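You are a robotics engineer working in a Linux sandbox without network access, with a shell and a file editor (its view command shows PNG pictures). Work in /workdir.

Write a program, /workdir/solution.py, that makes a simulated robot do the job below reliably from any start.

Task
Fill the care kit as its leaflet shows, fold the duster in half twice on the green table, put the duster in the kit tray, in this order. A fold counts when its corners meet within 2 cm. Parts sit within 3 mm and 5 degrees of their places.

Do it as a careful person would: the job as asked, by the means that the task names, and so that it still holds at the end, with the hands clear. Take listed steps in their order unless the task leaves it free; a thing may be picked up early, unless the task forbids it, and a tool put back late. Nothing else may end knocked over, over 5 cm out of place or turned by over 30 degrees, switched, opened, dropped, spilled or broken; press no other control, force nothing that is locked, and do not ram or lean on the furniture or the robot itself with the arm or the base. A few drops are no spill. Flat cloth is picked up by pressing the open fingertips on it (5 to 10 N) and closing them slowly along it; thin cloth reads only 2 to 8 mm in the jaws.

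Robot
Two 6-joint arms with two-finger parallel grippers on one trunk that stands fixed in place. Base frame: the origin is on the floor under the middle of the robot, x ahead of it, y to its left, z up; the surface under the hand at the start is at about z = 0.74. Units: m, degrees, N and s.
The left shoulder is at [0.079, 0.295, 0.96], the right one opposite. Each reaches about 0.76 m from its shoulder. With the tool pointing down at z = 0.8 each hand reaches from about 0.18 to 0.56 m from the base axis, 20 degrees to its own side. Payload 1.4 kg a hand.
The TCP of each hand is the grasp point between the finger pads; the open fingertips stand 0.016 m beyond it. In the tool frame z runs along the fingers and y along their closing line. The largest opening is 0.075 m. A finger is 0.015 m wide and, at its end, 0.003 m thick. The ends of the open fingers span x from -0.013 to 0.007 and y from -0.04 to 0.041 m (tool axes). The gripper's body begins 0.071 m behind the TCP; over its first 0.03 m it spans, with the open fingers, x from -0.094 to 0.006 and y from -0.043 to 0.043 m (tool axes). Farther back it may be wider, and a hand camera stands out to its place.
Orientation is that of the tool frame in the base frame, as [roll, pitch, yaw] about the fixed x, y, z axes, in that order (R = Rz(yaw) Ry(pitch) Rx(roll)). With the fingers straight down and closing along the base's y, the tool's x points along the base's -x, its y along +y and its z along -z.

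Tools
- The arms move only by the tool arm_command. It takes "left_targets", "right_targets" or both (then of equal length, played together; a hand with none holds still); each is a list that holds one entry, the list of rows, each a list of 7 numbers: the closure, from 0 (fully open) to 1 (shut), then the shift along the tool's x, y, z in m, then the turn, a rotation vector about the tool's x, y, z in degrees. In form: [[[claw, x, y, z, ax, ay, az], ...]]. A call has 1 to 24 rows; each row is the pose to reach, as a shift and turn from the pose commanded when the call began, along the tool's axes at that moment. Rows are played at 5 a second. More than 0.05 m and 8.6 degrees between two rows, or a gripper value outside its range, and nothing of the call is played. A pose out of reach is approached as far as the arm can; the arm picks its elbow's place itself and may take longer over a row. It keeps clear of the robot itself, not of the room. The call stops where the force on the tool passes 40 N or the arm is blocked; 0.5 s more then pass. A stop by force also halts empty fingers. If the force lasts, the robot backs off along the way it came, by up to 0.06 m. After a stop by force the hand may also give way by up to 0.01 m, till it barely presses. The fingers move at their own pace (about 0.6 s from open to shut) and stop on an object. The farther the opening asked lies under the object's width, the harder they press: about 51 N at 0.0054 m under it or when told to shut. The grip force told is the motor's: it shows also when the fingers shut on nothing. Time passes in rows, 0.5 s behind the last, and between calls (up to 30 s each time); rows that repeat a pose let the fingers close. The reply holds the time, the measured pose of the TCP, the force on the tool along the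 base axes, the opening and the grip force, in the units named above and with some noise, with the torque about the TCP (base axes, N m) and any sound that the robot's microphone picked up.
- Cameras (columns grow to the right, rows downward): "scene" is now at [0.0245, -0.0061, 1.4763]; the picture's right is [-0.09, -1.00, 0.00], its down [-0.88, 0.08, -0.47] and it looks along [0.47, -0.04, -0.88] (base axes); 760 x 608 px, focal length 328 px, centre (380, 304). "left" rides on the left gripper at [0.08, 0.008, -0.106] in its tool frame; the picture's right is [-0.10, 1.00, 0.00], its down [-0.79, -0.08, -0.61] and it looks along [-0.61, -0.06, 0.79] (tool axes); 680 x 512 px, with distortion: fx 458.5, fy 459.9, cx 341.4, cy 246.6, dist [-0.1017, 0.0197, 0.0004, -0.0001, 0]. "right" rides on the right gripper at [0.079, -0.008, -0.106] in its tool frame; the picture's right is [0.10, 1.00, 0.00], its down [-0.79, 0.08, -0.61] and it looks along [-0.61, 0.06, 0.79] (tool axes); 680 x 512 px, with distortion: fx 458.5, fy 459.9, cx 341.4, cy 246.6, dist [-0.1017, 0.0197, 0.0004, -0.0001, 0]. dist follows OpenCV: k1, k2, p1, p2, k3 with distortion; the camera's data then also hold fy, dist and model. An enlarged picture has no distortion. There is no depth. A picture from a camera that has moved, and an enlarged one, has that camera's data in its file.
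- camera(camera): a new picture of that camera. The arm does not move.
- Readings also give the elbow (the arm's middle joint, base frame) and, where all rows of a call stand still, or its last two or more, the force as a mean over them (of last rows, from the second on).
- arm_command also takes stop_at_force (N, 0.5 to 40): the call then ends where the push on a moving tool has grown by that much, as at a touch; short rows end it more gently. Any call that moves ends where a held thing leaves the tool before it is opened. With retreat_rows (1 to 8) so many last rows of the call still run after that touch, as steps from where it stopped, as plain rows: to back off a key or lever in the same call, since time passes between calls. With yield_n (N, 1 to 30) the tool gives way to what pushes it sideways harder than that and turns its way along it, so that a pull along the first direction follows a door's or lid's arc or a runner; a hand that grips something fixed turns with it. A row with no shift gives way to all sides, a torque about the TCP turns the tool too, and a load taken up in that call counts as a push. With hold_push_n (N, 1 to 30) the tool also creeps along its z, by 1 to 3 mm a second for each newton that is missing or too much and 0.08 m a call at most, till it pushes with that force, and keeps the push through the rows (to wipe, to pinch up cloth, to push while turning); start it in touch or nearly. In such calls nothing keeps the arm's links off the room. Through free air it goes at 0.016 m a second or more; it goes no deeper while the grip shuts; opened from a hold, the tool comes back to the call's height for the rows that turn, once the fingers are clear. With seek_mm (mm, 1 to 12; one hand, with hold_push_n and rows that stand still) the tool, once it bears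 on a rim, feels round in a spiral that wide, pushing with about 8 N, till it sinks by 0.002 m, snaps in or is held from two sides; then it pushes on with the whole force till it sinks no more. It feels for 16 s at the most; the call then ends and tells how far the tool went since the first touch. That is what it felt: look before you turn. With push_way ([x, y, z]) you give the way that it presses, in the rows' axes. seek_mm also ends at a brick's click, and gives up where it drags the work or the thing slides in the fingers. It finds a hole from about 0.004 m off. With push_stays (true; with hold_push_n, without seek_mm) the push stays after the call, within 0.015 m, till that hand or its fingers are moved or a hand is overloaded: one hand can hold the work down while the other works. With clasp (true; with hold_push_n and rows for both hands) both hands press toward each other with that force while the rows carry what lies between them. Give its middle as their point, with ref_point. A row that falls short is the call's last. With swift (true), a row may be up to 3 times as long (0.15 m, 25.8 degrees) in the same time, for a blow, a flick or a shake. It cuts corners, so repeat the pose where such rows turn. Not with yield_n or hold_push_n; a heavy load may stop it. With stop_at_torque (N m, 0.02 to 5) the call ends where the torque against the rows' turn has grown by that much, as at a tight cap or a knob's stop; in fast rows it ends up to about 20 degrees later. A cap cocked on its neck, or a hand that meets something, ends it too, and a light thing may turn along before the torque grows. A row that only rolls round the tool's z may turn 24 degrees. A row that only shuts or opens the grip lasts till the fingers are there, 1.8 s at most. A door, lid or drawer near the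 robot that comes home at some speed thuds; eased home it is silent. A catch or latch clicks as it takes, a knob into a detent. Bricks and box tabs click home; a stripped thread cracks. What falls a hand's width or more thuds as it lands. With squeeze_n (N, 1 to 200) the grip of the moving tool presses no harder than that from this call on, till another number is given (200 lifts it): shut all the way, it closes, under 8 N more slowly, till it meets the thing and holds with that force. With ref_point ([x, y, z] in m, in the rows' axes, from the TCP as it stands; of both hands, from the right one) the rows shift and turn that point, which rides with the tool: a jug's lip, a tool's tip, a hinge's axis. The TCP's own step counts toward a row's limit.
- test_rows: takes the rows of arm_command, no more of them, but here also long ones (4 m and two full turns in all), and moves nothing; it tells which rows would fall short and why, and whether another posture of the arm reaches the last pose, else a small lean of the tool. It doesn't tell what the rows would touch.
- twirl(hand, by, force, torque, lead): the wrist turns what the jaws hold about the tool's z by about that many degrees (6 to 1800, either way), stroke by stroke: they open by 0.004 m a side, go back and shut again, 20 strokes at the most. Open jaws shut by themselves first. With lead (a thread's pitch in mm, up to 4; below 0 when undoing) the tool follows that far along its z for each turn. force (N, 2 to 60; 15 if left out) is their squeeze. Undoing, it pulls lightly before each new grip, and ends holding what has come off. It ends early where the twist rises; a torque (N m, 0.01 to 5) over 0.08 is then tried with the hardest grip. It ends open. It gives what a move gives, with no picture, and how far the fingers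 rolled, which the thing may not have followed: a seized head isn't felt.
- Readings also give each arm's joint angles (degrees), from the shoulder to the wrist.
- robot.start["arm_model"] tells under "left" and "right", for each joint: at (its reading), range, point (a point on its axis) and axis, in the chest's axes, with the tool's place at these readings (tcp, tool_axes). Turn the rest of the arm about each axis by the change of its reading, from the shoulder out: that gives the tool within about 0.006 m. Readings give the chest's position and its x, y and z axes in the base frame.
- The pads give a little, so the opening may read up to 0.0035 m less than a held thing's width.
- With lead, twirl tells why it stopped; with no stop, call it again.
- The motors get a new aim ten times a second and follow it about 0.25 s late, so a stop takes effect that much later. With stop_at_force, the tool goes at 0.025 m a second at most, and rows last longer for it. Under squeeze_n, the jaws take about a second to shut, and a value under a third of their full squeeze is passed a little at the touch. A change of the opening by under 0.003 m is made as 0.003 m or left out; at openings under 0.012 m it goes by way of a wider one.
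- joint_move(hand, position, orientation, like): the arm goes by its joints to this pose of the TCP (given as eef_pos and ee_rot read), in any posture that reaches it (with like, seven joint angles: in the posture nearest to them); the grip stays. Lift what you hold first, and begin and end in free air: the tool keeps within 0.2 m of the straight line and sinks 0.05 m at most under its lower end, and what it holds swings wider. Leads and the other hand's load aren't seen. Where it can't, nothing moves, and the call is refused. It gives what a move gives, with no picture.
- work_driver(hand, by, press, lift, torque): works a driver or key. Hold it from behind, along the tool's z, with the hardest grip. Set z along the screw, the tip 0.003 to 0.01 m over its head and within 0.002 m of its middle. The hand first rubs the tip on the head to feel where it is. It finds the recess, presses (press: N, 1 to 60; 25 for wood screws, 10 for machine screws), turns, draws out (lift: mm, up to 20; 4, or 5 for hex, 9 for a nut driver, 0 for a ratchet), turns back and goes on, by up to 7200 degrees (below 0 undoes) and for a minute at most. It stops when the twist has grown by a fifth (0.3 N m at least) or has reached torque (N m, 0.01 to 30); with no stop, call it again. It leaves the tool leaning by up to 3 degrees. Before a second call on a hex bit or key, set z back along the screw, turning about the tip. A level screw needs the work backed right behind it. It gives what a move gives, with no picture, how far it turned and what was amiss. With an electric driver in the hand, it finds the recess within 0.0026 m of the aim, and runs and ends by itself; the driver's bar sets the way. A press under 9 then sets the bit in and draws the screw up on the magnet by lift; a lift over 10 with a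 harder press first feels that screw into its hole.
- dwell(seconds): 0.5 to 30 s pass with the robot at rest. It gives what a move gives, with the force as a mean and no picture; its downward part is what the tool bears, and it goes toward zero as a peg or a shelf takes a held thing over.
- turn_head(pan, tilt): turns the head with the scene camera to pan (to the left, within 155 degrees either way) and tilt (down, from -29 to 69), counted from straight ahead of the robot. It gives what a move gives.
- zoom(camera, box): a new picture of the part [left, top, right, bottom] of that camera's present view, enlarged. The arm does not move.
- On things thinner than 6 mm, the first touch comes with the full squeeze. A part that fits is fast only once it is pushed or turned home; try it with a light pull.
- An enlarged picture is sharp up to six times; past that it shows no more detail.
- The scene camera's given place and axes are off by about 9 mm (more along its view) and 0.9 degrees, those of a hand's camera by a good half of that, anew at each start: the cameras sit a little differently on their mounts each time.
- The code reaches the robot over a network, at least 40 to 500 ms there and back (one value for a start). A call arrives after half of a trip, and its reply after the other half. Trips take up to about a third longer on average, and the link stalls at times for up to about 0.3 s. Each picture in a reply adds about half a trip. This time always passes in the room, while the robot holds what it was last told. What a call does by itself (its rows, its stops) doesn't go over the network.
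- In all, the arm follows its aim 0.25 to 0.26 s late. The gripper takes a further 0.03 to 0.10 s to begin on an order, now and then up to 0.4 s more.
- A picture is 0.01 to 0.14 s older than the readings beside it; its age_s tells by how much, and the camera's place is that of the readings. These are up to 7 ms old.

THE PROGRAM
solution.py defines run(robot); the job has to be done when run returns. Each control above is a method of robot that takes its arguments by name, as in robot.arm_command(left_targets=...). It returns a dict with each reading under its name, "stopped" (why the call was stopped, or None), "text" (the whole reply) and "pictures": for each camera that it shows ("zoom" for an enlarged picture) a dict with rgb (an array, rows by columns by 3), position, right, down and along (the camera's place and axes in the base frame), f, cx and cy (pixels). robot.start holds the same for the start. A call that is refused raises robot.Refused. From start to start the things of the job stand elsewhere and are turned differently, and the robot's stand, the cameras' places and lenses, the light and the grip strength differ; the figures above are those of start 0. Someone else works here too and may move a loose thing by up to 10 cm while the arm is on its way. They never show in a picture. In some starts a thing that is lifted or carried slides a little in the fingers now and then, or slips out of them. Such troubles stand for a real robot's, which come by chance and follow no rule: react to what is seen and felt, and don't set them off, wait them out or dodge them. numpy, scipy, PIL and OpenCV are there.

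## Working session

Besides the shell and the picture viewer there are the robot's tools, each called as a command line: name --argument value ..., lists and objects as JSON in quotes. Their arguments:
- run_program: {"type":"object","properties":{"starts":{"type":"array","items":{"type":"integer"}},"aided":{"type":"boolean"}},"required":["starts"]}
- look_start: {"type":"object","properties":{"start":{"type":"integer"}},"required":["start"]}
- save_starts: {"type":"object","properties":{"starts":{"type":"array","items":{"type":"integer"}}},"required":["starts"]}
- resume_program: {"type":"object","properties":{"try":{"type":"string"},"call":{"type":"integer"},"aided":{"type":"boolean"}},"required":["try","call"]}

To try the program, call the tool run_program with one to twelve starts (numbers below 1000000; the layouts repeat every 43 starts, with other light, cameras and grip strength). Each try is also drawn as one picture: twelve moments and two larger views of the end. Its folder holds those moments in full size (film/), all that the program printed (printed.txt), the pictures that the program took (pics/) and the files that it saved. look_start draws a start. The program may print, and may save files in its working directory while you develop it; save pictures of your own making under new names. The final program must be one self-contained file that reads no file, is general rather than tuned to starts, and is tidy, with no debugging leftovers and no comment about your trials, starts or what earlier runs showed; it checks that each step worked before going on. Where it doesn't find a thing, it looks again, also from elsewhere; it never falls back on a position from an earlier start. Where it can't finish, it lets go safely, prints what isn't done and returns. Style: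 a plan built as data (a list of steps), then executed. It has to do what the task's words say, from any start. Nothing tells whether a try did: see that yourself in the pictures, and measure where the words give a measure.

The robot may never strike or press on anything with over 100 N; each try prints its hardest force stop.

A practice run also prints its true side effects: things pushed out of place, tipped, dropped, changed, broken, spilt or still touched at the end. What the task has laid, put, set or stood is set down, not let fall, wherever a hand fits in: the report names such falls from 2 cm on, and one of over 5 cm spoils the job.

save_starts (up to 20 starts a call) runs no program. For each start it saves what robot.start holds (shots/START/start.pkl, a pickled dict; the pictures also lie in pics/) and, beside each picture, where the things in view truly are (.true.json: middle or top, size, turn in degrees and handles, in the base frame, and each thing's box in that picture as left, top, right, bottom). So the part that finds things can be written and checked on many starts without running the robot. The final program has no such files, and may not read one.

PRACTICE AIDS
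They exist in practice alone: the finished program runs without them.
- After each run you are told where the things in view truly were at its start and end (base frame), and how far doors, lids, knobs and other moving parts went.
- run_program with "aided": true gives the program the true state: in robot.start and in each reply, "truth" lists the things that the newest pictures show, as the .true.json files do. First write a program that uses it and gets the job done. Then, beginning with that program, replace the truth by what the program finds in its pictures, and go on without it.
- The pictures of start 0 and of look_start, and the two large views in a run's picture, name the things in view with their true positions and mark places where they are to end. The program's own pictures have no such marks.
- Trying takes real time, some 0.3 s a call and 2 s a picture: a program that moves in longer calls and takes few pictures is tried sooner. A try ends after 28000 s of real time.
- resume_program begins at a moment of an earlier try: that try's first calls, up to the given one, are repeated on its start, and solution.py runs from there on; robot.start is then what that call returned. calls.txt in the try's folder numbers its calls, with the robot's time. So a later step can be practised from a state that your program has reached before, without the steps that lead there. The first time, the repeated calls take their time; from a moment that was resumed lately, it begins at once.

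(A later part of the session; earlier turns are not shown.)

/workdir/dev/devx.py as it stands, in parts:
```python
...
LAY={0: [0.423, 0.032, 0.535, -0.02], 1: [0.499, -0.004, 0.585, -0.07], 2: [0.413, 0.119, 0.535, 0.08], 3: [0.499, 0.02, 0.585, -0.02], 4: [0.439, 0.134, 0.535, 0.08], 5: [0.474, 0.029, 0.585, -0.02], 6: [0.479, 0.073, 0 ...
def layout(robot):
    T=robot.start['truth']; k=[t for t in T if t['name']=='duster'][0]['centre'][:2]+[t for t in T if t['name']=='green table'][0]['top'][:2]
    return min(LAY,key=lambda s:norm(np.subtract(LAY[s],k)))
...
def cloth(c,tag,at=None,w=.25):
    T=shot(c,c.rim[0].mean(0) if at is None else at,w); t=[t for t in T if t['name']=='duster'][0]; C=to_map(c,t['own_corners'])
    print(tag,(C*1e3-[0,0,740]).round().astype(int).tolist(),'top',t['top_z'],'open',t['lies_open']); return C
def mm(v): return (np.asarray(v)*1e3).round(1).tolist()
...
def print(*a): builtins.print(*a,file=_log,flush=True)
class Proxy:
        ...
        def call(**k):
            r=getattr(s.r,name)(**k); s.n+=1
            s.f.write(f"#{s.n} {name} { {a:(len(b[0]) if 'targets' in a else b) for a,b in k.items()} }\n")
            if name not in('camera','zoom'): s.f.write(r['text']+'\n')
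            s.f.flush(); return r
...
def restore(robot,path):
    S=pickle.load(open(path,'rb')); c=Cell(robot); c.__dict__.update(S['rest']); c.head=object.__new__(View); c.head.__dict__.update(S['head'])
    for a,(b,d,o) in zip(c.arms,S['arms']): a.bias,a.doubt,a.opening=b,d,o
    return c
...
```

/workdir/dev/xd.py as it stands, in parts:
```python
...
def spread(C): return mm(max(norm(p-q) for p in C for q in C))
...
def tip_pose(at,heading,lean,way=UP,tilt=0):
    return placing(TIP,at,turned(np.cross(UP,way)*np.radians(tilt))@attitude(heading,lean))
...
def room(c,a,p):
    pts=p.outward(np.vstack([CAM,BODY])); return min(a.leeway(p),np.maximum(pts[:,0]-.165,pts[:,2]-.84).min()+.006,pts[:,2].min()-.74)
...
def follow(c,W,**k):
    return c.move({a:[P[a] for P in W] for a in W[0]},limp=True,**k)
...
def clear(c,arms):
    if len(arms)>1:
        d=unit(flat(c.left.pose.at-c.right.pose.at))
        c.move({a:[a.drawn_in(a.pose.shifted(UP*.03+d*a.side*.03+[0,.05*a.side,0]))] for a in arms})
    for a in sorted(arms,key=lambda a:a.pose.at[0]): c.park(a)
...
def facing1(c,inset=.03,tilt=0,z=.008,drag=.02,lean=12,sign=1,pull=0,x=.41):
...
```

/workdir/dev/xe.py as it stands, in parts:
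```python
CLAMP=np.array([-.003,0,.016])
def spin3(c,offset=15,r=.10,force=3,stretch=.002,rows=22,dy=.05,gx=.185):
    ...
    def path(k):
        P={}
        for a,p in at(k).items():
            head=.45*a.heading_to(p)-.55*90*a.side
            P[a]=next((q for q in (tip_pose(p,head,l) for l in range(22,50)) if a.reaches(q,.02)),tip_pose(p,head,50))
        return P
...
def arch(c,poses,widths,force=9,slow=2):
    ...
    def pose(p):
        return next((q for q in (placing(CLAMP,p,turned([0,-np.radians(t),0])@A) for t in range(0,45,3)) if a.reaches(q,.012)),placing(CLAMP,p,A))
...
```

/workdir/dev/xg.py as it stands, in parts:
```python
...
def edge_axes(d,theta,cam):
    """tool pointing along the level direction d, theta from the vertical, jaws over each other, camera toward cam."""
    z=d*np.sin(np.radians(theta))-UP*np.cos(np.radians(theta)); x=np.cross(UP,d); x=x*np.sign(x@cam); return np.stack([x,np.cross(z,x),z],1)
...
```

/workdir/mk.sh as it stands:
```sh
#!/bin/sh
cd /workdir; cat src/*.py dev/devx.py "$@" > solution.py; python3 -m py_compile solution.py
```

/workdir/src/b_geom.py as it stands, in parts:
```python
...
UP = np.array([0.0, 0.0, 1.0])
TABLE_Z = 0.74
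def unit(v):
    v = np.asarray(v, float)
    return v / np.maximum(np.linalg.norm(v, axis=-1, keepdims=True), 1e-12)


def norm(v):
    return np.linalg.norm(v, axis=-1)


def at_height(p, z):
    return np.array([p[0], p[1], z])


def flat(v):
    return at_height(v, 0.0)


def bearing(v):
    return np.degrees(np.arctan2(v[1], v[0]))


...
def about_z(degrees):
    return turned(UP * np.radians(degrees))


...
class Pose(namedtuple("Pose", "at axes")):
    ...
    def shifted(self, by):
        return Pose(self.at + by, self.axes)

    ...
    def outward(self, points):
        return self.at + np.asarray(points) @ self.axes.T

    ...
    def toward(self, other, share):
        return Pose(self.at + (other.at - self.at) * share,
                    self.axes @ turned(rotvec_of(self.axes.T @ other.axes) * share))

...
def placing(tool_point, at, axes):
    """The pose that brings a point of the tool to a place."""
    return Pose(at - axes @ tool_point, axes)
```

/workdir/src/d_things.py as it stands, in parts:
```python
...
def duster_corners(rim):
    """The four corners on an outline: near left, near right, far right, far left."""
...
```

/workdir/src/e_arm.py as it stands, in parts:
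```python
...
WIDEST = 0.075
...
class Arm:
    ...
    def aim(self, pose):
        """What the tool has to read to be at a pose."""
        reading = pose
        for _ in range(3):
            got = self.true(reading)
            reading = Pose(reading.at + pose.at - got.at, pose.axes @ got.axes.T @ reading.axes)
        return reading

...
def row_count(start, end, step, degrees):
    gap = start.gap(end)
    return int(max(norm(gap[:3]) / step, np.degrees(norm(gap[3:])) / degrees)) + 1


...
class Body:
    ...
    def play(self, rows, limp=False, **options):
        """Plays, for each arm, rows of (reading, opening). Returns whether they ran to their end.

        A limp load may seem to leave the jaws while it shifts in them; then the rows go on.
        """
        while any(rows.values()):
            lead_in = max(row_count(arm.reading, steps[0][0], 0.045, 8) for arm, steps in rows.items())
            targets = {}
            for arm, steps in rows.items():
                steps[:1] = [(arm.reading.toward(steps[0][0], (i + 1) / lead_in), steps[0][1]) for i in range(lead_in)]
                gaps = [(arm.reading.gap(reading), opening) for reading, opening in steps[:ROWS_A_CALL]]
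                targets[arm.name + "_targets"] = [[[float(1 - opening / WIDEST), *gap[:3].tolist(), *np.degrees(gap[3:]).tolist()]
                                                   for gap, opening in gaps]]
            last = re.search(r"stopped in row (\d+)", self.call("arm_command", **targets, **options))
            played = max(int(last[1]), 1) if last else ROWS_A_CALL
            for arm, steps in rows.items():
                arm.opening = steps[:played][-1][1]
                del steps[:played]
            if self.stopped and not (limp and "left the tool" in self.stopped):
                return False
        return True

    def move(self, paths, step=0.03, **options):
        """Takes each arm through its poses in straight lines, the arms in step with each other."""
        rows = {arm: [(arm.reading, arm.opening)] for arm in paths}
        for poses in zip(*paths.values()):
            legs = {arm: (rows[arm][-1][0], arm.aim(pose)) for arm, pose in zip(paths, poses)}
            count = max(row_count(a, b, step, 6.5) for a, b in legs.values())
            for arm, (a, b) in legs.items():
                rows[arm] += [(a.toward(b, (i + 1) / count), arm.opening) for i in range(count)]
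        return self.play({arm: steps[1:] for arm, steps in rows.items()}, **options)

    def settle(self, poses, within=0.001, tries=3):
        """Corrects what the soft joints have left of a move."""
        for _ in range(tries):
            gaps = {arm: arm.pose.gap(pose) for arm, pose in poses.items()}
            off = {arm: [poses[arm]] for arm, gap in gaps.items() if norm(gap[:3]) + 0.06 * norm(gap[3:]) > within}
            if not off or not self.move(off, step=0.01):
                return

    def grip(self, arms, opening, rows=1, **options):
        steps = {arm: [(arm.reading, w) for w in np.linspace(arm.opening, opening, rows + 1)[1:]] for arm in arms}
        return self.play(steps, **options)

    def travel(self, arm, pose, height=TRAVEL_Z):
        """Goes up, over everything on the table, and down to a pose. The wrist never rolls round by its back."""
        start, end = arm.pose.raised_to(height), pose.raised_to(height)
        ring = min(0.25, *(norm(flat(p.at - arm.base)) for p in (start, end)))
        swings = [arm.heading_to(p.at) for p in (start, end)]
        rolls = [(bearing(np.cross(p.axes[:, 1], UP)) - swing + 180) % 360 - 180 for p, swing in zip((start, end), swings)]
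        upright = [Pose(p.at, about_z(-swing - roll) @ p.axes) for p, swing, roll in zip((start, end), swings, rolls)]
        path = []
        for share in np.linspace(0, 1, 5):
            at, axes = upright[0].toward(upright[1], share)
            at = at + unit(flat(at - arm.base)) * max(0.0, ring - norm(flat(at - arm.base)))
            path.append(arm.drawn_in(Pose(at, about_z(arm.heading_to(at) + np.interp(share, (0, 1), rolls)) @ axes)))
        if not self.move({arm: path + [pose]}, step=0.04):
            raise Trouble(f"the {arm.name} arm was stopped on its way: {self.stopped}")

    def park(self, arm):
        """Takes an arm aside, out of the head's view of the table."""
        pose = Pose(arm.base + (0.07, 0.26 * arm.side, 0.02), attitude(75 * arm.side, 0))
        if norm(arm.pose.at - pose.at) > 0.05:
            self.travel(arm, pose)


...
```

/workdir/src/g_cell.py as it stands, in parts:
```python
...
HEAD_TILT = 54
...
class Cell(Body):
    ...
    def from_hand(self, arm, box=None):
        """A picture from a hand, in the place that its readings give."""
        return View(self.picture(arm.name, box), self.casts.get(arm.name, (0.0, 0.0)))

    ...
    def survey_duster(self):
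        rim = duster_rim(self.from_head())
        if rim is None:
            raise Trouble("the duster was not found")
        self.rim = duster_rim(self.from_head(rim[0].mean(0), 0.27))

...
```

View /workdir/start0/pics/000_scene.png

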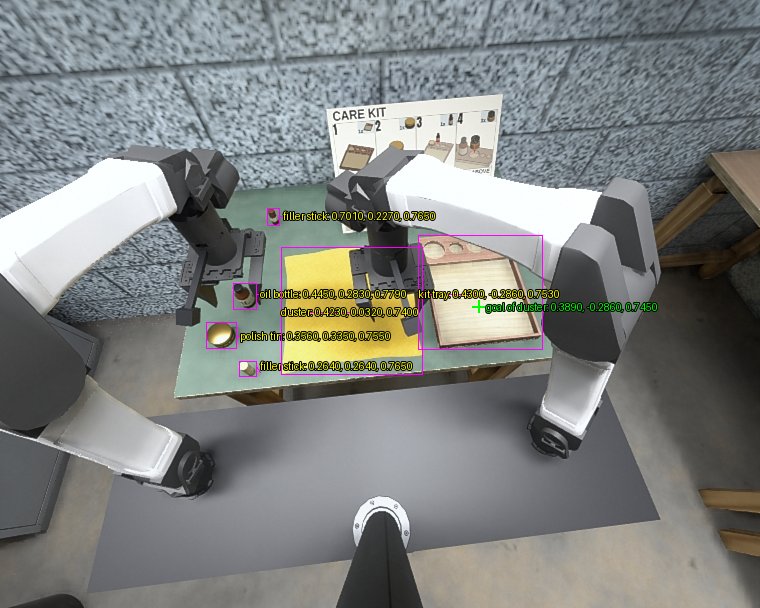

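```bash
cd /workdir
for r in 024 025 030 031; do echo "#### $r"; for d in runs/${r}_start*; do echo "== ${d##*start}"; grep -h "VAR\|GAPS\|gath \|SPREAD" $d/log.txt | cut -c1-170; done; done; awk 'NR%12==0' runs/033_start0/calls.txt | cut -c1-90; tail -1 runs/033_start0/log.txt
```

```text
#### 024
== 0
GAPS [1.8, 12.0] [1.8, 13.0]
GAPS [-11.1, 4.8] [-11.0, 0.8] angle -3 len 323.7
 gath [[31.1, 21.0], [38.9, 32.0]]
  left off SPREAD 21.9 [[11.1, -8.1], [-4.1, 7.7], [-1.1, 6.7], [-5.9, -6.4]] w 0.0025
  hang SPREAD 42.6 [[-4.1, -11.6], [5.5, 14.6], [9.5, 16.7], [-10.9, -19.7]] w 0.0025
  over SPREAD 52.6 [[-12.4, 8.0], [14.8, -3.5], [22.0, -13.4], [-24.4, 8.8]] w 0.0025
  laid SPREAD 39.8 [[-5.5, -13.1], [13.1, 6.2], [15.1, 9.3], [-22.7, -2.4]] w 0.0025
  END SPREAD 40.7 [[-6.0, -13.1], [13.6, 6.2], [15.6, 9.3], [-23.2, -2.4]] w 0.02
== 20
GAPS [3.0, 6.0] [0.0, 6.0]
GAPS [-3.0, 3.0] [-6.0, -1.0] angle -3 len 319.5
 gath [[19.1, 23.0], [38.0, 27.0]]
  left off SPREAD 41.8 [[27.0, -6.6], [-7.0, -1.5], [-8.0, -0.5], [-12.0, 8.6]] w 0.0025
  open SPREAD 41.8 [[27.0, -6.6], [-7.0, -1.5], [-8.0, -0.5], [-12.0, 8.6]] w 0.0246
  regrip SPREAD 41.8 [[27.0, -6.1], [-7.0, -2.0], [-8.0, -1.0], [-12.0, 9.1]] w 0.0019
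  laid SPREAD 56.1 [[28.7, -8.4], [-4.3, -6.2], [-5.3, -6.2], [-19.2, 20.8]] w 0.0017
  END SPREAD 56.9 [[29.5, -8.4], [-4.5, -6.2], [-5.5, -6.2], [-19.4, 20.8]] w 0.0206
== 26
GAPS [1.9, 6.0] [1.9, 6.0]
GAPS [-5.0, 2.9] [-5.0, 1.9] angle -3 len 322.8
 gath [[31.2, 27.3], [37.1, 30.4]]
  left off SPREAD 27.2 [[15.0, -2.3], [-3.0, 1.5], [-0.0, 0.5], [-12.0, 0.4]] w 0.0024
  open SPREAD 27.2 [[15.0, -2.6], [-3.0, 2.2], [-0.0, 0.2], [-12.0, 0.1]] w 0.0252
  regrip SPREAD 27.2 [[14.5, -2.8], [-2.5, 2.0], [0.5, 1.0], [-12.5, -0.1]] w 0.0026
  laid SPREAD 29.3 [[13.7, 2.6], [-1.2, -3.5], [2.8, -1.5], [-15.3, 2.3]] w 0.0026
  END SPREAD 29.4 [[13.5, 2.6], [-1.5, -3.5], [3.5, -1.5], [-15.5, 2.3]] w 0.0196
== 28
GAPS [1.0, 6.0] [0.0, 5.0]
GAPS [-4.0, 3.0] [-6.0, -1.0] angle -4 len 321.0
 gath [[22.4, 21.9], [40.1, 25.9]]
  left off SPREAD 26.4 [[-0.0, -6.0], [7.0, 5.0], [8.0, 7.0], [-15.0, -6.0]] w 0.0024
  open SPREAD 26.9 [[0.2, -6.5], [6.3, 5.5], [8.3, 7.5], [-14.8, -6.5]] w 0.0248
  regrip SPREAD 22.5 [[2.0, -6.5], [5.0, 5.5], [6.0, 6.5], [-13.0, -5.5]] w 0.0022
  hang SPREAD 21.9 [[-6.5, 4.8], [8.5, -0.3], [9.5, -1.3], [-11.5, -3.2]] w 0.0022
  over SPREAD 30.1 [[-2.5, -3.0], [1.5, -7.0], [3.5, -8.0], [-2.5, 18.0]] w 0.0022
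  laid SPREAD 52.5 [[7.0, -4.3], [1.0, -15.3], [4.0, -15.3], [-11.9, 34.8]] w 0.0022
  END SPREAD 53.2 [[6.2, -4.3], [1.2, -15.3], [5.2, -15.3], [-12.7, 34.8]] w 0.0203
== 30
GAPS [5.0, 5.0] [-1.0, 5.0]
GAPS [-2.0, 5.0] [-4.0, -1.0] angle -2 len 319.4
 gath [[23.0, 15.0], [37.0, 28.0]]
  left off SPREAD 56.8 [[-6.3, 5.5], [24.8, -14.3], [6.8, -3.5], [-25.3, 12.3]] w 0.0022
  open SPREAD 56.8 [[-6.3, 6.2], [24.8, -14.6], [6.8, -3.7], [-25.3, 12.1]] w 0.0253
  regrip SPREAD 57.3 [[-6.0, 6.7], [25.1, -15.1], [6.0, -4.2], [-25.1, 12.6]] w 0.0024
  laid SPREAD 132.8 [[36.3, -1.3], [35.4, -19.3], [15.3, -9.4], [-86.9, 30.0]] w 0.0024
  END SPREAD 132.8 [[36.3, -1.3], [35.4, -19.3], [15.3, -9.4], [-86.9, 30.0]] w 0.0196
== 8
GAPS [4.0, 4.0] [-1.0, 4.0]
GAPS [-3.0, 4.0] [-3.0, -2.0] angle -3 len 321.5
 gath [[30.0, 26.0], [36.0, 28.0]]
  left off SPREAD 82.6 [[13.5, -2.8], [17.5, 2.2], [25.5, -4.9], [-56.5, 5.5]] w 0.0024
  laid SPREAD 32.1 [[15.5, 4.7], [-5.5, -5.2], [6.5, -6.3], [-16.5, 6.8]] w 0.0024
  END SPREAD 32.0 [[15.5, 4.9], [-5.5, -5.0], [6.5, -5.0], [-16.5, 5.1]] w 0.0198
#### 025
== 0
GAPS [2.9, 6.1] [-1.1, 6.0]
GAPS [-3.1, 3.9] [-5.0, -1.1] angle -2 len 320.7
 gath [[15.4, 23.2], [24.3, 26.2]]
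 laid SPREAD 61.6 [[24.7, -25.8], [-7.0, 16.6], [-9.2, 25.6], [-8.5, -16.4]]
  lay hang SPREAD 71.7 [[-3.3, -24.6], [8.9, 19.7], [20.8, 24.9], [-26.4, -20.0]] w 0.0022
  lay laid SPREAD 64.1 [[23.2, -26.1], [-10.6, 21.3], [-10.7, 28.3], [-1.9, -23.5]] w 0.0022
  END SPREAD 65.0 [[23.0, -26.4], [-9.9, 21.1], [-11.0, 29.1], [-2.1, -23.8]] w 0.0177
== 20
GAPS [3.0, 5.0] [0.0, 5.0]
GAPS [-3.0, 4.0] [-4.0, -1.0] angle -3 len 320.5
 gath [[18.0, 12.0], [25.0, 32.9]]
 laid SPREAD 214.8 [[-65.6, -18.0], [80.0, -113.6], [-9.1, 81.8], [-5.3, 49.8]]
  left off SPREAD 213.9 [[-65.6, -18.5], [80.0, -113.1], [-9.1, 81.3], [-5.3, 50.3]] w 0.0017
  open SPREAD 215.3 [[-65.3, -17.7], [79.2, -114.4], [-8.9, 82.0], [-5.0, 50.0]] w 0.0185
  regrip SPREAD 215.8 [[-65.1, -18.2], [78.5, -114.8], [-8.6, 82.5], [-4.8, 50.5]] w 0.0017
  lay hang SPREAD 89.9 [[-24.2, 12.6], [3.5, -53.5], [26.8, 20.4], [-6.2, 20.5]] w 0.0017
  lay laid SPREAD 88.2 [[-15.7, 12.8], [14.0, -57.3], [11.4, 30.7], [-9.7, 13.8]] w 0.0017
  END SPREAD 89.1 [[-15.7, 13.6], [14.0, -57.6], [11.4, 31.4], [-9.7, 12.5]] w 0.0185
== 26
GAPS [3.9, 5.0] [-0.1, 5.0]
GAPS [-3.1, 5.0] [-5.0, -1.1] angle -3 len 320.9
 gath [[29.9, 26.3], [55.8, 42.3]]
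 laid SPREAD 101.7 [[32.9, -11.6], [16.7, 9.2], [18.7, 3.2], [-68.2, -0.7]]
  left off SPREAD 104.0 [[32.6, -11.6], [18.4, 8.2], [19.5, 2.2], [-70.5, 1.2]] w 0.0022
  lay hang SPREAD 50.2 [[-5.2, -7.1], [0.5, 19.0], [15.6, 14.2], [-11.0, -26.1]] w 0.0022
  lay laid SPREAD 54.8 [[16.1, -6.8], [7.8, 18.1], [1.8, 14.0], [-25.7, -25.3]] w 0.0022
  END SPREAD 54.2 [[16.6, -6.8], [7.3, 18.1], [1.3, 14.0], [-25.2, -25.3]] w 0.0178
== 28
GAPS [6.0, 6.0] [-1.0, 4.0]
GAPS [-3.0, 7.0] [-4.0, -1.0] angle -3 len 321.8
 gath [[14.2, 25.0], [24.1, 27.0]]
 laid SPREAD 36.5 [[21.7, -5.0], [-2.3, -3.0], [-5.2, 7.0], [-14.2, 1.0]]
  left off SPREAD 37.3 [[22.5, -4.8], [-2.5, -2.7], [-5.5, 7.3], [-14.5, 0.3]] w 0.0023
  open SPREAD 37.3 [[22.5, -5.0], [-2.5, -3.0], [-5.5, 8.0], [-14.5, 0.0]] w 0.0362
  regrip SPREAD 37.5 [[22.7, -5.5], [-3.3, -2.5], [-5.2, 7.5], [-14.2, 0.5]] w 0.0024
  lay hang SPREAD 59.8 [[16.0, -3.0], [9.0, 5.0], [14.0, 6.0], [-39.0, -7.9]] w 0.0023
  lay laid SPREAD 70.2 [[4.5, 7.7], [15.5, 6.7], [15.5, 16.7], [-35.5, -31.2]] w 0.0024
  END SPREAD 73.1 [[4.0, 7.7], [16.0, 7.7], [16.0, 17.7], [-36.1, -33.2]] w 0.0178
== 30
GAPS [5.0, 4.0] [-1.0, 5.0]
GAPS [-2.0, 7.0] [-4.0, -2.0] angle -2 len 318.5
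 gath [[18.0, 22.0], [35.0, 25.0]]
 laid SPREAD 42.2 [[22.6, -17.1], [-3.5, 7.7], [-2.6, 10.7], [-16.5, -1.4]]
  open SPREAD 42.5 [[22.1, -17.6], [-3.0, 7.2], [-2.1, 11.2], [-17.0, -0.9]] w 0.018
  regrip SPREAD 43.3 [[25.4, -16.3], [-4.8, 7.5], [-4.8, 11.5], [-15.7, -2.6]] w 0.0026
  lay hang SPREAD 47.4 [[-12.7, -15.1], [7.2, 5.0], [12.2, 8.1], [-6.8, 2.0]] w 0.0026
  lay laid SPREAD 42.1 [[24.8, -14.1], [-4.3, 5.7], [-5.3, 9.7], [-15.2, -1.3]] w 0.0026
  END SPREAD 41.1 [[23.3, -13.4], [-3.8, 4.5], [-3.8, 9.5], [-15.7, -0.6]] w 0.018
== 8
GAPS [3.0, 5.0] [-1.0, 6.0]
GAPS [-2.0, 4.0] [-5.0, -1.0] angle -3 len 318.6
 gath [[17.0, 22.0], [27.0, 26.0]]
 laid SPREAD 20.6 [[9.0, -2.8], [6.0, -1.8], [-11.0, 1.3], [-4.0, 3.3]]
  left off SPREAD 20.2 [[9.5, -1.6], [6.5, -2.5], [-10.5, -1.4], [-5.5, 5.5]] w 0.0018
  open SPREAD 19.1 [[9.2, -1.3], [6.2, -1.3], [-9.8, -1.2], [-5.7, 3.8]] w 0.0357
  regrip SPREAD 18.1 [[9.0, -1.3], [6.0, -1.3], [-9.0, -1.2], [-6.0, 3.8]] w 0.0018
  lay hang SPREAD 133.1 [[-45.7, 3.0], [84.1, -23.7], [-15.6, 20.8], [-22.8, -0.1]] w 0.0018
  lay laid SPREAD 143.6 [[-39.4, 13.7], [67.1, -71.9], [-8.2, 49.5], [-19.5, 8.6]] w 0.0018
  END SPREAD 144.1 [[-39.4, 13.7], [68.1, -71.9], [-8.2, 49.5], [-20.5, 8.6]] w 0.018
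#### 030
== 0
GAPS [2.9, 8.0] [-1.1, 4.0]
GAPS [5.9, 3.1] [6.0, -0.9] angle 5 len 320.9
VAR {}
 gath [[14.0, 13.3], [13.8, 14.2]]
 laid SPREAD 58.2 [[29.2, 2.7], [-5.9, 9.2], [-28.7, -3.2], [5.4, -8.7]]
SPREAD 59.2 [[29.7, 2.8], [-6.4, 9.1], [-29.2, -3.2], [5.9, -8.7]]
== 20
GAPS [3.0, 8.0] [0.0, 3.0]
GAPS [7.0, 3.0] [7.0, -1.0] angle 4 len 319.1
VAR {'drag': 0.1, 'top_z': 0.15, 'stroke': 0.027, 'reach': 0.025}
 gath [[16.3, 12.2], [16.2, 12.2]]
 laid SPREAD 49.3 [[22.5, -7.8], [-3.4, 15.3], [-26.5, -2.6], [7.5, -4.8]]
SPREAD 51.1 [[23.0, -6.8], [-4.9, 14.3], [-28.0, -3.6], [10.0, -3.8]]
== 26
GAPS [2.9, 8.0] [0.9, 5.0]
GAPS [8.0, 2.1] [6.0, -1.9] angle 4 len 318.8
VAR {'left': 'pinch', 'stroke': 0.03}
 gath [[19.2, 13.2], [19.1, 12.1]]
 laid SPREAD 52.8 [[16.2, 8.4], [2.2, 1.3], [-29.6, -18.1], [11.2, 8.4]]
SPREAD 52.8 [[16.7, 7.4], [2.7, 2.3], [-30.1, -17.1], [10.7, 7.4]]
== 28
GAPS [3.0, 9.0] [-1.0, 2.0]
GAPS [7.0, -0.0] [5.0, -0.0] angle 4 len 319.8
VAR {'left': 'pinch', 'pull': 0.016, 'reach': 0.028}
 gath [[12.8, 13.2], [11.8, 13.1]]
 laid SPREAD 86.4 [[39.0, 4.7], [-22.0, 11.8], [-42.0, -25.2], [25.0, 8.7]]
SPREAD 92.0 [[40.3, 2.4], [-19.7, 8.5], [-46.8, -27.4], [26.3, 16.5]]
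== 30
GAPS [1.9, 9.0] [-1.0, 3.0]
GAPS [6.0, 1.0] [5.0, 0.0] angle 5 len 320.9
VAR {'stroke': 0.03, 'theta': 55, 'reach': 0.025}
 gath [[17.1, 17.1], [16.9, 17.1]]
 laid SPREAD 189.4 [[62.6, 72.6], [-33.5, 78.0], [-44.5, -83.0], [15.4, -67.7]]
SPREAD 189.7 [[71.6, 64.7], [-26.5, 79.1], [-53.5, -77.1], [8.4, -66.7]]
== 8
GAPS [4.0, 9.0] [-1.0, 3.0]
GAPS [7.0, 2.0] [7.0, -1.0] angle 4 len 318.1
VAR {'stroke': 0.018, 'pull': 0.016}
 gath [[8.8, 8.4], [8.6, 9.3]]
 laid SPREAD 61.0 [[26.5, -5.1], [-5.4, 12.0], [-34.5, -2.8], [13.5, -4.1]]
SPREAD 60.1 [[26.5, -5.4], [-6.4, 11.8], [-33.5, -2.1], [13.5, -4.3]]
#### 031
== 0
GAPS [2.9, 8.1] [-2.1, 3.0]
GAPS [5.9, 4.1] [5.0, 0.1] angle 4 len 321.7
VAR {'mode': 'F', 'tau': 15}
 gath [-2.2, -5.2]
 laid SPREAD 46.0 [[19.0, 1.1], [-11.2, 9.6], [-23.9, -8.7], [16.0, -2.0]]
SPREAD 42.3 [[20.5, -0.4], [-8.7, 13.1], [-21.4, -6.1], [9.6, -6.6]]
== 20
GAPS [1.0, 9.0] [0.0, 4.0]
GAPS [9.0, 4.0] [6.0, 1.0] angle 3 len 320.8
VAR {'mode': 'N', 'stroke': 0.016, 'pull': 0.014}
 gath [-4.8, -3.7]
 laid SPREAD 194.2 [[104.1, 16.8], [-78.7, 82.6], [5.8, -40.8], [-31.2, -58.6]]
SPREAD 194.2 [[104.1, 18.1], [-78.6, 83.8], [6.8, -40.5], [-32.3, -61.4]]
== 26
GAPS [-0.2, 14.0] [11.9, 13.1]
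GAPS [14.0, 3.2] [14.1, -10.8] angle 3 len 319.7
VAR {'mode': 'D', 'tau': 35}
 gath [-9.8, -6.7]
 laid SPREAD 334.1 [[168.7, 3.3], [-154.2, -9.2], [-165.3, 6.7], [150.8, -0.9]]
SPREAD 334.1 [[168.7, 3.3], [-154.2, -9.2], [-165.3, 6.7], [150.8, -0.9]]
== 28
GAPS [4.0, 8.0] [-2.0, 3.0]
GAPS [7.0, -0.0] [6.0, 1.0] angle 4 len 319.8
VAR {'mode': 'F', 'tau': 25, 'stroke': 0.028, 'pull': 0.012}
 gath [-2.5, -8.3]
 laid SPREAD 321.2 [[157.8, 25.5], [-153.3, -26.0], [-159.3, -26.0], [154.8, 26.5]]
SPREAD 321.2 [[157.8, 25.5], [-153.3, -26.0], [-159.3, -26.0], [154.8, 26.5]]
== 30
GAPS [3.0, 8.0] [-1.0, 2.0]
GAPS [5.0, 1.0] [5.0, 0.0] angle 3 len 319.5
VAR {'mode': 'N'}
 gath [-4.7, -4.7]
 laid SPREAD 213.2 [[114.9, 12.2], [-93.4, 57.9], [-27.7, -43.7], [6.2, -26.5]]
SPREAD 213.2 [[115.2, 12.7], [-93.1, 58.4], [-28.5, -45.2], [6.4, -26.0]]
== 8
GAPS [3.0, 8.0] [0.0, 2.0]
GAPS [8.0, 2.0] [5.0, -1.0] angle 4 len 321.1
VAR {'mode': 'F', 'tau': 0, 'stroke': 0.016}
 gath [-2.3, -7.4]
 laid SPREAD 144.9 [[-11.1, 72.8], [38.2, -63.5], [7.2, -56.3], [-34.2, 46.9]]
SPREAD 144.2 [[-10.1, 72.8], [37.2, -63.5], [7.2, -56.3], [-34.2, 46.9]]
12 16.1 s arm_command
24 31.4 s arm_command
36 52.1 s camera
48 72.5 s arm_command
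60 97.5 s arm_command
72 127.2 s arm_command
84 151.3 s arm_command
96 174.7 s arm_command
108 194.8 s arm_command
120 214.7 s zoom
132 235.8 s arm_command
real 289
```

```bash
cd /workdir && ls runs/033_start0/pics | grep png | tail -14 | tr '\n' ' '; echo; ls runs/030_start0/pics | grep png | tail -14 | tr '\n' ' '; echo; cat dev/mont.py; sed -n '/VAR/,$p' runs/033_start0/log.txt | cut -c1-200; sed -n '/VAR/,$p' runs/030_start0/log.txt | cut -c1-200
```

```text
092_scene.png 093_zoom.png 112_zoom.png 113_zoom.png 114_scene.png 115_zoom.png 140_zoom.png 143_zoom.png 146_zoom.png 149_zoom.png 150_right.png 151_left.png 155_zoom.png 164_zoom.png 
092_scene.png 093_zoom.png 112_zoom.png 113_zoom.png 114_scene.png 115_zoom.png 125_zoom.png 132_zoom.png 142_zoom.png 145_zoom.png 148_zoom.png 151_zoom.png 153_zoom.png 163_zoom.png 
import sys,cv2,numpy as np,glob,os
def montage(files,cols,out,w=500,flip=True):
    ims=[]
    for f in files:
        im=cv2.imread(f) if isinstance(f,str) else f
        if isinstance(f,str) and flip and ('left' in f or 'right' in f): im=im[::-1,::-1].copy()
        h=int(w*0.78); s=min(w/im.shape[1],h/im.shape[0])
        im=cv2.resize(im,None,fx=s,fy=s,interpolation=cv2.INTER_AREA)
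        c=np.zeros((h,w,3),np.uint8); c[:im.shape[0],:im.shape[1]]=im[:h,:w]
        if isinstance(f,str): cv2.putText(c,os.path.basename(f)[:-4],(3,14),0,0.5,(0,0,255),1)
        ims.append(c)
    while len(ims)%cols: ims.append(ims[0]*0)
    cv2.imwrite(out,np.vstack([np.hstack(ims[i:i+cols]) for i in range(0,len(ims),cols)]))
if __name__=='__main__':
    montage(sys.argv[3:],int(sys.argv[1]),'/workdir/pics/m.png',int(sys.argv[2]))
VAR {'shk': 0.04}
turned [[584, -24, 1], [264, -49, 1], [260, -50, 2], [578, -27, 1]] top 0.757 open 0.52
strip [-84.3, 71.4, 326.2, 318.7] skew 6
 pressed [[0.8, -0.6, -2.6]] ridge [[1.3, 2.0, -2.3]] [0.052]
 in [0.5, -0.4, 0.2] None
 in [-0.6, -1.0, 2.2] None
held [[575, -28, 1], [276, -52, 1], [272, -51, 1], [561, -30, 1]] top 0.795 open 0.45
 w 0.0015 0.0018
 half 48.9
f2 up [[493, 100, 1], [399, 52, 1], [364, -22, 47], [428, -14, 57]] top 0.931 open 0.21
 long [56.0, 46.0]
shaken [[453, 99, 1], [394, 50, 1], [380, -22, 52], [424, -15, 65]] top 0.938 open 0.19
 long [64.0, 51.0]
f2 laid [[564, 119, 4], [466, 64, 0], [474, -15, 1], [500, -18, 7]] top 0.78 open 0.33
fold2 [[564, 118, 1], [465, 64, 0], [473, -15, 1], [503, -15, 7]] top 0.782 open 0.35
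SPREAD 160.7 [[62.7, 79.8], [-36.4, 26.1], [-28.1, -52.7], [1.9, -53.2]]
DUMP fold2 137
real 289
VAR {}
turned [[585, -21, 1], [266, -50, 1], [260, -49, 1], [579, -24, 1]] top 0.757 open 0.52
strip [-85.3, 71.5, 326.0, 320.1] skew 6
 pressed [[0.0, 0.2, -2.1]] ridge [[0.8, 1.3, -2.2]] [0.0498]
arched [[573, -32, 1], [280, -57, 1], [275, -57, 1], [567, -33, 1]] top 0.759 open 0.51
 gath [[14.0, 13.3], [13.8, 14.2]]
 in [0.2, 0.0, 0.6] None
 scooped 0.0022 [0.8, -0.6, -1.5]
 in [-0.5, 4.3, 0.4] None
 scooped 0.002 [0.7, -3.1, -3.1]
scooped [[573, -32, 1], [278, -56, 1], [271, -56, 1], [561, -34, 1]] top 0.773 open 0.46
 half 49.8
 plan [(0, [42, 42]), (10, [101, 116]), (14, [70, 44]), (16, [89, 89]), (20, [11, 11]), (20, [-5, -5])]
f2 up [[476, -10, 21], [423, -35, 37], [428, -43, 49], [484, -25, 61]] top 0.933 open 0.15
f2 half [[523, -11, 1], [435, -23, 1], [431, -45, 1], [496, -32, 1]] top 0.84 open 0.21
f2 laid [[464, -28, 1], [429, -21, 1], [407, -34, 1], [441, -39, 1]] top 0.772 open 0.3
 laid SPREAD 58.2 [[29.2, 2.7], [-5.9, 9.2], [-28.7, -3.2], [5.4, -8.7]]
fold2 [[465, -28, 1], [429, -21, 1], [407, -34, 1], [442, -39, 1]] top 0.77 open 0.3
SPREAD 59.2 [[29.7, 2.8], [-6.4, 9.1], [-29.2, -3.2], [5.9, -8.7]]
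DUMP fold2 136
real 386
```

```bash
cd /workdir && python3 dev/mont.py 3 560 runs/030_start0/pics/{125,132,142,145,148,163}_zoom.png runs/033_start0/pics/{140,143,146}_zoom.png
```

```text
(no output)
```

View /workdir/pics/m.png

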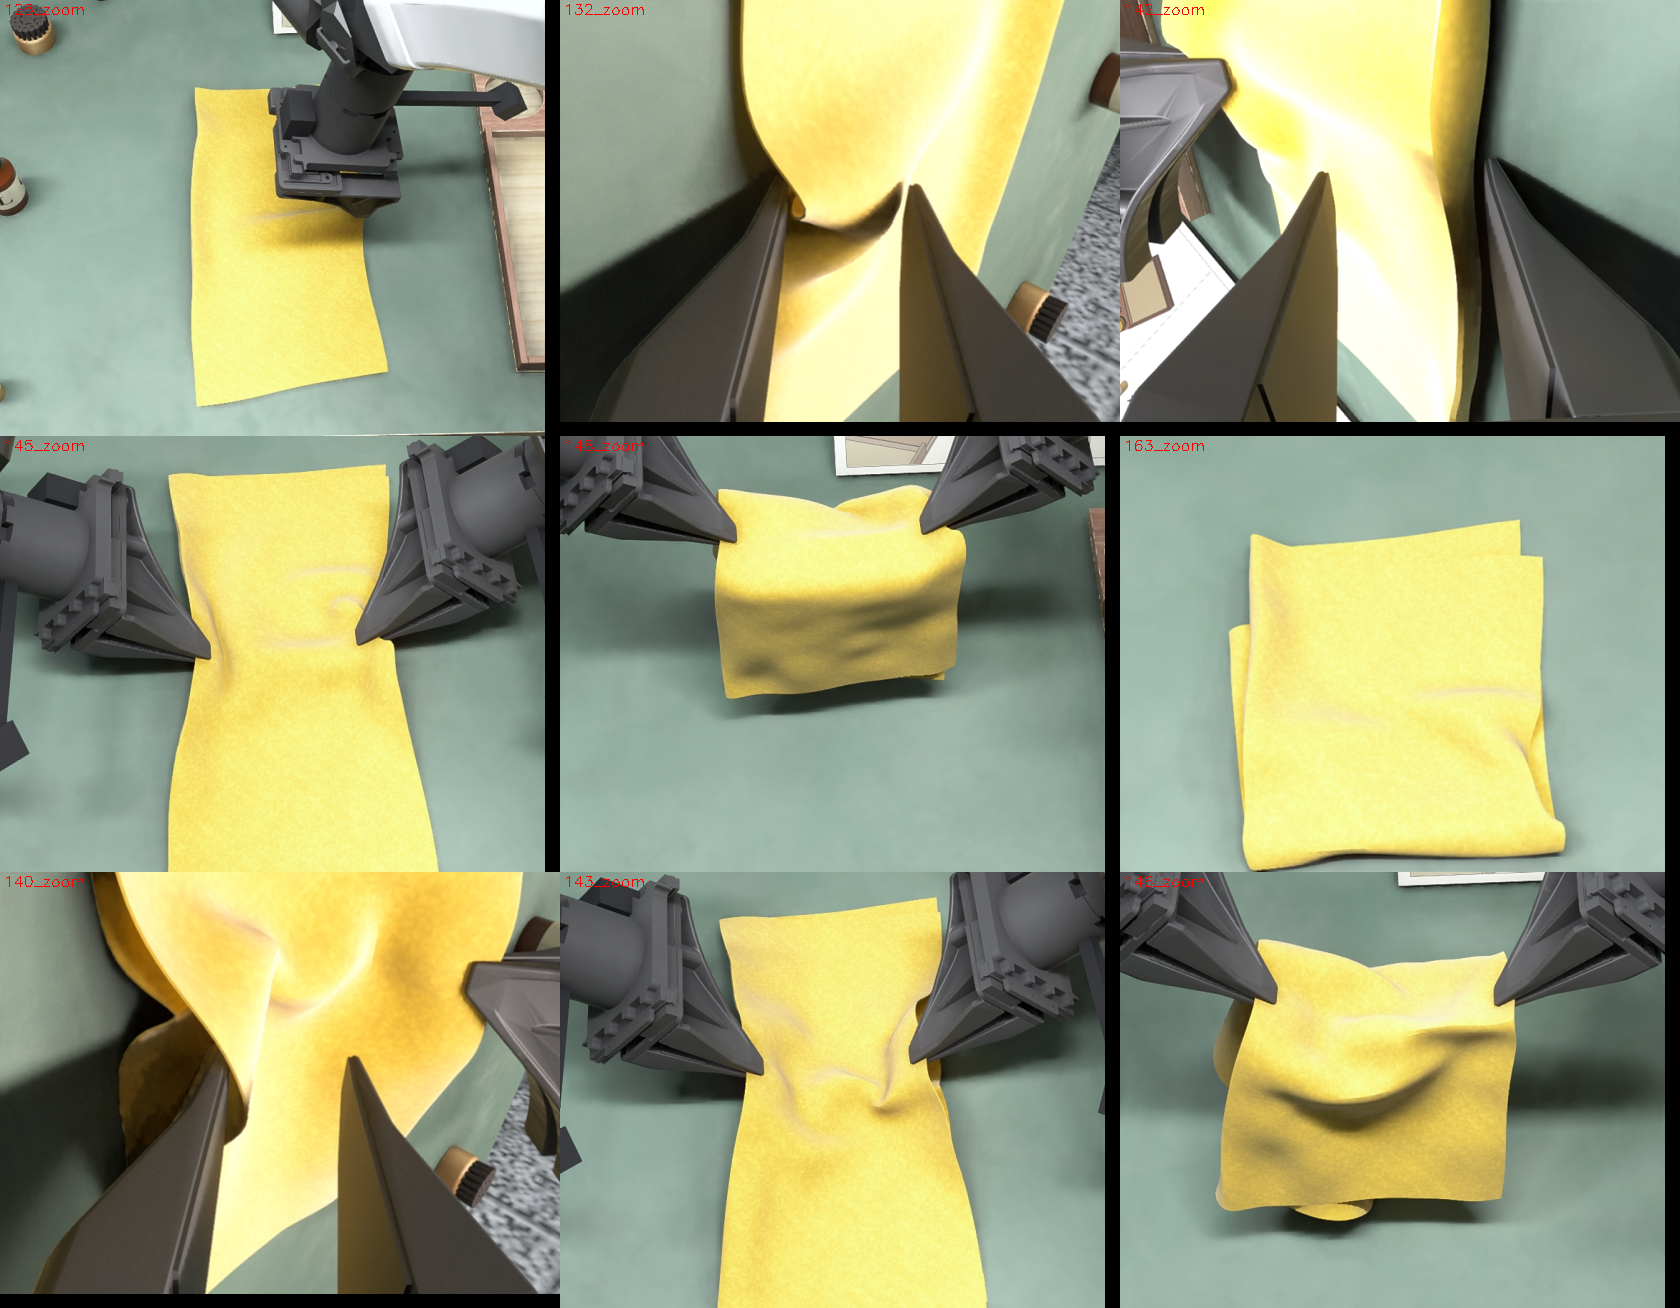

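```bash
cd /workdir && python3 - <<'E'
import re
s=open('src/e_arm.py').read()
old=s[s.index('    def move(self, paths'):s.index('    def settle(')]
new='''    def rows_through(self, paths, step, degrees=6.5, before=None):
        """Rows that take each arm through its poses in straight lines, the arms in step with each other."""
        rows = before or {arm: [] for arm in paths}
        for poses in zip(*paths.values()):
            legs = {arm: (rows[arm][-1][0] if rows[arm] else arm.reading, arm.aim(pose)) for arm, pose in zip(paths, poses)}
            count = max(row_count(a, b, step, degrees) for a, b in legs.values())
            for arm, (a, b) in legs.items():
                rows[arm] += [(a.toward(b, (i + 1) / count), arm.opening) for i in range(count)]
        return rows

    def move(self, paths, step=0.03, **options):
        return self.play(self.rows_through(paths, step), **options)

'''
s=s.replace(old,new)
s=s.replace('''            lead_in = max(row_count(arm.reading, steps[0][0], 0.045, 8) for arm, steps in rows.items())''','''            limits = (0.1, 18) if options.get("swift") else (0.045, 8)
            lead_in = max(row_count(arm.reading, steps[0][0], *limits) for arm, steps in rows.items())''')
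s=s.replace('''        if not self.move({arm: path + [pose]}, step=0.04):
''','''        rows = self.rows_through({arm: path[:1] * 2}, 0.04)
        rows = self.rows_through({arm: path[1:] + path[-1:]}, 0.08, 15, rows)
        if not self.play(self.rows_through({arm: [pose]}, 0.03, before=rows), swift=True):
''')
open('src/e_arm.py','w').write(s)
E
cat >> dev/devx.py <<'E'
def cached(robot,s,run='033',name='fold2'):
    c=restore(robot,f'/workdir/runs/{run}_start{s}/{name}.pkl'); c.left.opening=c.right.opening=WIDEST
    c.call('turn_head',pan=0,tilt=HEAD_TILT); return c
E
cat > dev/xj.py <<'E'
def stage1(robot):
    s=layout(robot); c=cached(robot,s); c.rim=(np.array([[*LAY[s][:2],.74]]),None)
    facing1(c,tilt=30,sign=-1,inset=.025,lean=16,pull=.004,drag=.04,x=.175); spin3(c); return c,[0,8,30,26,20,28].index(s)
def near_end(c):
    c.survey_duster(); K=duster_corners(c.rim); K=K[np.argsort(K[:,0])]; near=K[:2][np.argsort(K[:2,1])]; far=K[2:][np.argsort(K[2:,1])]
    n=unit(flat(far.mean(0)-near.mean(0))); return at_height(near[0],TABLE_Z),at_height(near[1],TABLE_Z),n,np.cross(UP,n)
def pairs(tag,C): print(' ',tag,'SPREAD',spread(C),'far B-T',mm(C[0]-C[3])[:2],'near B-T',mm(C[1]-C[2])[:2],'near-far',mm((C[1]+C[2]-C[0]-C[3])/2)[:2])
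def face_poses(m,u,half,tilt,lean,c):
    h=bearing(u); return {a:tip_pose(m+u*half*a.side,h+90+90*a.side,lean,np.cross(u,UP),tilt) for a in c.arms}
def end_fold(c,mode,w=.075,m=.005,force=12,ia=.018,ic=.022,lean=30,pull=.005,tilt=30):
    R,Lf=c.right,c.left; O,Cl,n,u=near_end(c); C=cloth(c,'turned'); h=bearing(u); d=w/2+.002+m
    got=arch(c,{R:tip_pose(O+n*d+u*ia,h,lean),Lf:tip_pose(Cl+n*d-u*ic,h+180,lean)},{R:(w,0),Lf:(w,0)},force,slow=1)
    c.grip(c.arms,0,2,limp=True); M=at_height((got[R]+got[Lf])/2,TABLE_Z); half=norm(flat(got[R]-got[Lf]))/2+pull
    D=cloth(c,'pinched',M+n*.1,.22); print(' gath',mm((D-C)@n),'w',R.width,Lf.width); c.from_hand(R,(130,60,550,376))
    P=lambda x,z,t,o=np.zeros(3):face_poses(M+n*x+UP*z+o,u,half,t,lean,c); Lf_=norm(flat(D[[0,3]].mean(0)-got[R]))
    if mode=='flip':
        W=[P(0,.03,0),P(.0,.10,-10),P(.02,.15,0),P(.07,.14,10),P(.11,.09,20)]; print(' room',[min(round(room(c,a,p)*1e3) for a,p in Q.items()) for Q in W])
        follow(c,W,step=.015); D=cloth(c,'over',M+n*.1,.18); pairs('over',D); c.from_hand(R)
        o=flat(D[[0,3]].mean(0)-(M-u*(half+ia-.004)))-n*(m+.004+w/2+.002); print(' aim',mm(o))
        W=[P(-.012,.05,tilt,o),P(0,.022,tilt,o)]; print(' room',[min(round(room(c,a,p)*1e3) for a,p in Q.items()) for Q in W])
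        follow(c,W,step=.008); pairs('laid',cloth(c,'laid',M+n*.1,.15)); c.from_hand(R)
        c.grip(c.arms,.03,5,limp=True); pairs('open',cloth(c,'open',M+n*.1,.15)); c.from_hand(R)
        follow(c,[P(.03,.03,tilt*.6,o),P(.07,.045,tilt*.3,o),P(.08,.08,0,o)],step=.008)
    else:
        L=Lf_+.0; x0=.03
        W=[P(0,.03,0),P(.02,.12,0),P(.05,.22,0),P(x0-.02,L+.025,0)]; print(' L',mm(L),'room',[min(round(room(c,a,p)*1e3) for a,p in Q.items()) for Q in W])
        follow(c,W,step=.025); c.call('dwell',seconds=1); D=cloth(c,'hang',M+UP*.15,.22); print(' hang',mm(D[0]-D[3]),mm(D[1]-D[2]))
        W=[P(x0+.01,L-.008,0),P(x0+.09,L-.09,0),P(x0+.17,L-.19,0),P(x0+.12,.075,-10),P(x0+.07,.05,-10)]
        follow(c,W,step=.012); D=cloth(c,'over',M+n*.1,.18); pairs('over',D)
        o=flat(D[[0,3]].mean(0)-(M-u*(half+ia-.004)))+n*(m+.004+w/2); print(' aim',mm(o))
        follow(c,[P(.01,.025,0,o),P(0,.011,0,o)],step=.008); pairs('laid',cloth(c,'laid',M+n*.1,.15)); c.from_hand(R)
        way=np.mean([a.reading.axes.T@-UP for a in c.arms],0).tolist()
        if mode=='unpinch':
            c.grip(c.arms,.008,1,limp=True); c.grip(c.arms,.008,4,hold_push_n=2,push_way=way,limp=True); c.grip(c.arms,w,int(w/.005),hold_push_n=2,push_way=way,limp=True)
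        else: c.grip(c.arms,.075,8,limp=True)
        pairs('open',cloth(c,'open',M+n*.1,.15)); c.move({a:[a.pose.shifted(UP*.04)] for a in c.arms},step=.01)
    clear(c,c.arms); C=cloth(c,'fold2',M+n*.09,.14); pairs('END',C)
def rolled(d,theta,k):
    A=edge_axes(d,theta,XX); z=A[:,2]; down=unit(-UP+z*z[2]); x=np.cos(np.pi*k)*A[:,0]+np.sin(np.pi*k)*down; return np.stack([x,np.cross(z,x),z],1)
def best_rolled(c,a,at,k,theta,taus=(0,-10,10,-20,20,-30,30)):
    opts=[placing(CLAMP,at,rolled(about_z(t*-a.side)@(-Y*a.side),theta,k)) for t in taus]
    return next((p for p in opts if room(c,a,p)>.012),max(opts,key=lambda p:room(c,a,p)))
def wall_fold(c,w=.075,m=.008,force=12,ia=.04,over=.04):
    R,Lf=c.right,c.left; O,Cl,n,u=near_end(c); C=cloth(c,'turned'); h=bearing(u); d=w/2+.002+m
    got=arch(c,{R:tip_pose(O+n*d+u*ia,h,16)},{R:(w,0)},force,slow=1); c.grip([R],0,2,limp=True)
    D=cloth(c,'pinched',O+n*.1,.22); print(' gath',mm((D-C)@n),'w',R.width)
    wall=c.table[1]-.151; goal=np.array([max(got[R][0],c.table[0]-.257+.07),wall-over+ia,.775]); P=lambda p:tip_pose(p,90,16)
    c.move({R:[P(at_height(got[R],.81)),P(at_height(goal-Y*.02,.81)),P(goal)]},step=.012,limp=True); c.grip([R],.075,8,limp=True); c.move({R:[P(goal+UP*.05)]},step=.012); c.park(R)
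    D=cloth(c,'on wall',goal+[.08,.06,0],.22); pairs('wall',D)
    O=D[[1,2]].mean(0); c.grip([R],.03); th=45; A=rolled(Y,th,0); G=placing(CLAMP,np.array([O[0]+.02,wall-.002,.768]),A); G=best_rolled(c,R,np.array([O[0]+.02,wall-.004,.769]),0,th); out=G.shifted(-Y*.045-UP*.006)
    print(' room',round(room(c,R,G)*1e3)); c.travel(R,out.shifted(UP*.04),height=.85); c.move({R:[out]},step=.01); c.from_hand(R); c.move({R:[G.shifted(-UP*.006-Y*.012),G]},step=.006); c.from_hand(R)
    c.grip([R],0,8,limp=True); c.grip([R],0,2,limp=True); D=cloth(c,'gripped',goal+[.08,.06,0],.22); print(' w',R.width,'flap',mm(D[1]-G.outward(CLAMP)),mm(D[2]-G.outward(CLAMP))); c.from_hand(R)
E
cat > dev/x21.py <<'E'
def experiment(robot):
    c,i=stage1(robot)
    J=[dict(mode='flip'),dict(mode='flip',w=.056,force=15),dict(mode='flip',w=.044,force=18,m=.003),dict(mode='unpinch'),dict(mode='spring',w=.056,force=15),{}][i]; print('VAR',J)
    end_fold(c,**J) if J else wall_fold(c)
E
./mk.sh dev/xd.py dev/xe.py dev/xf.py dev/xg.py dev/xj.py dev/x21.py; ls runs/033_start*/*.pkl
```

```text
runs/033_start0/fold2.pkl
runs/033_start20/fold2.pkl
runs/033_start26/fold2.pkl
runs/033_start28/fold2.pkl
runs/033_start30/fold2.pkl
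runs/033_start8/fold2.pkl
```

```bash
cd /workdir && sed -i "s/    c.call('turn_head',pan=0,tilt=HEAD_TILT); return c/    c.park(c.left); c.park(c.right); c.call('turn_head',pan=0,tilt=HEAD_TILT); return c/" dev/devx.py && ./mk.sh dev/xd.py dev/xe.py dev/xf.py dev/xg.py dev/xj.py dev/x21.py
```

```text
(no output)
```

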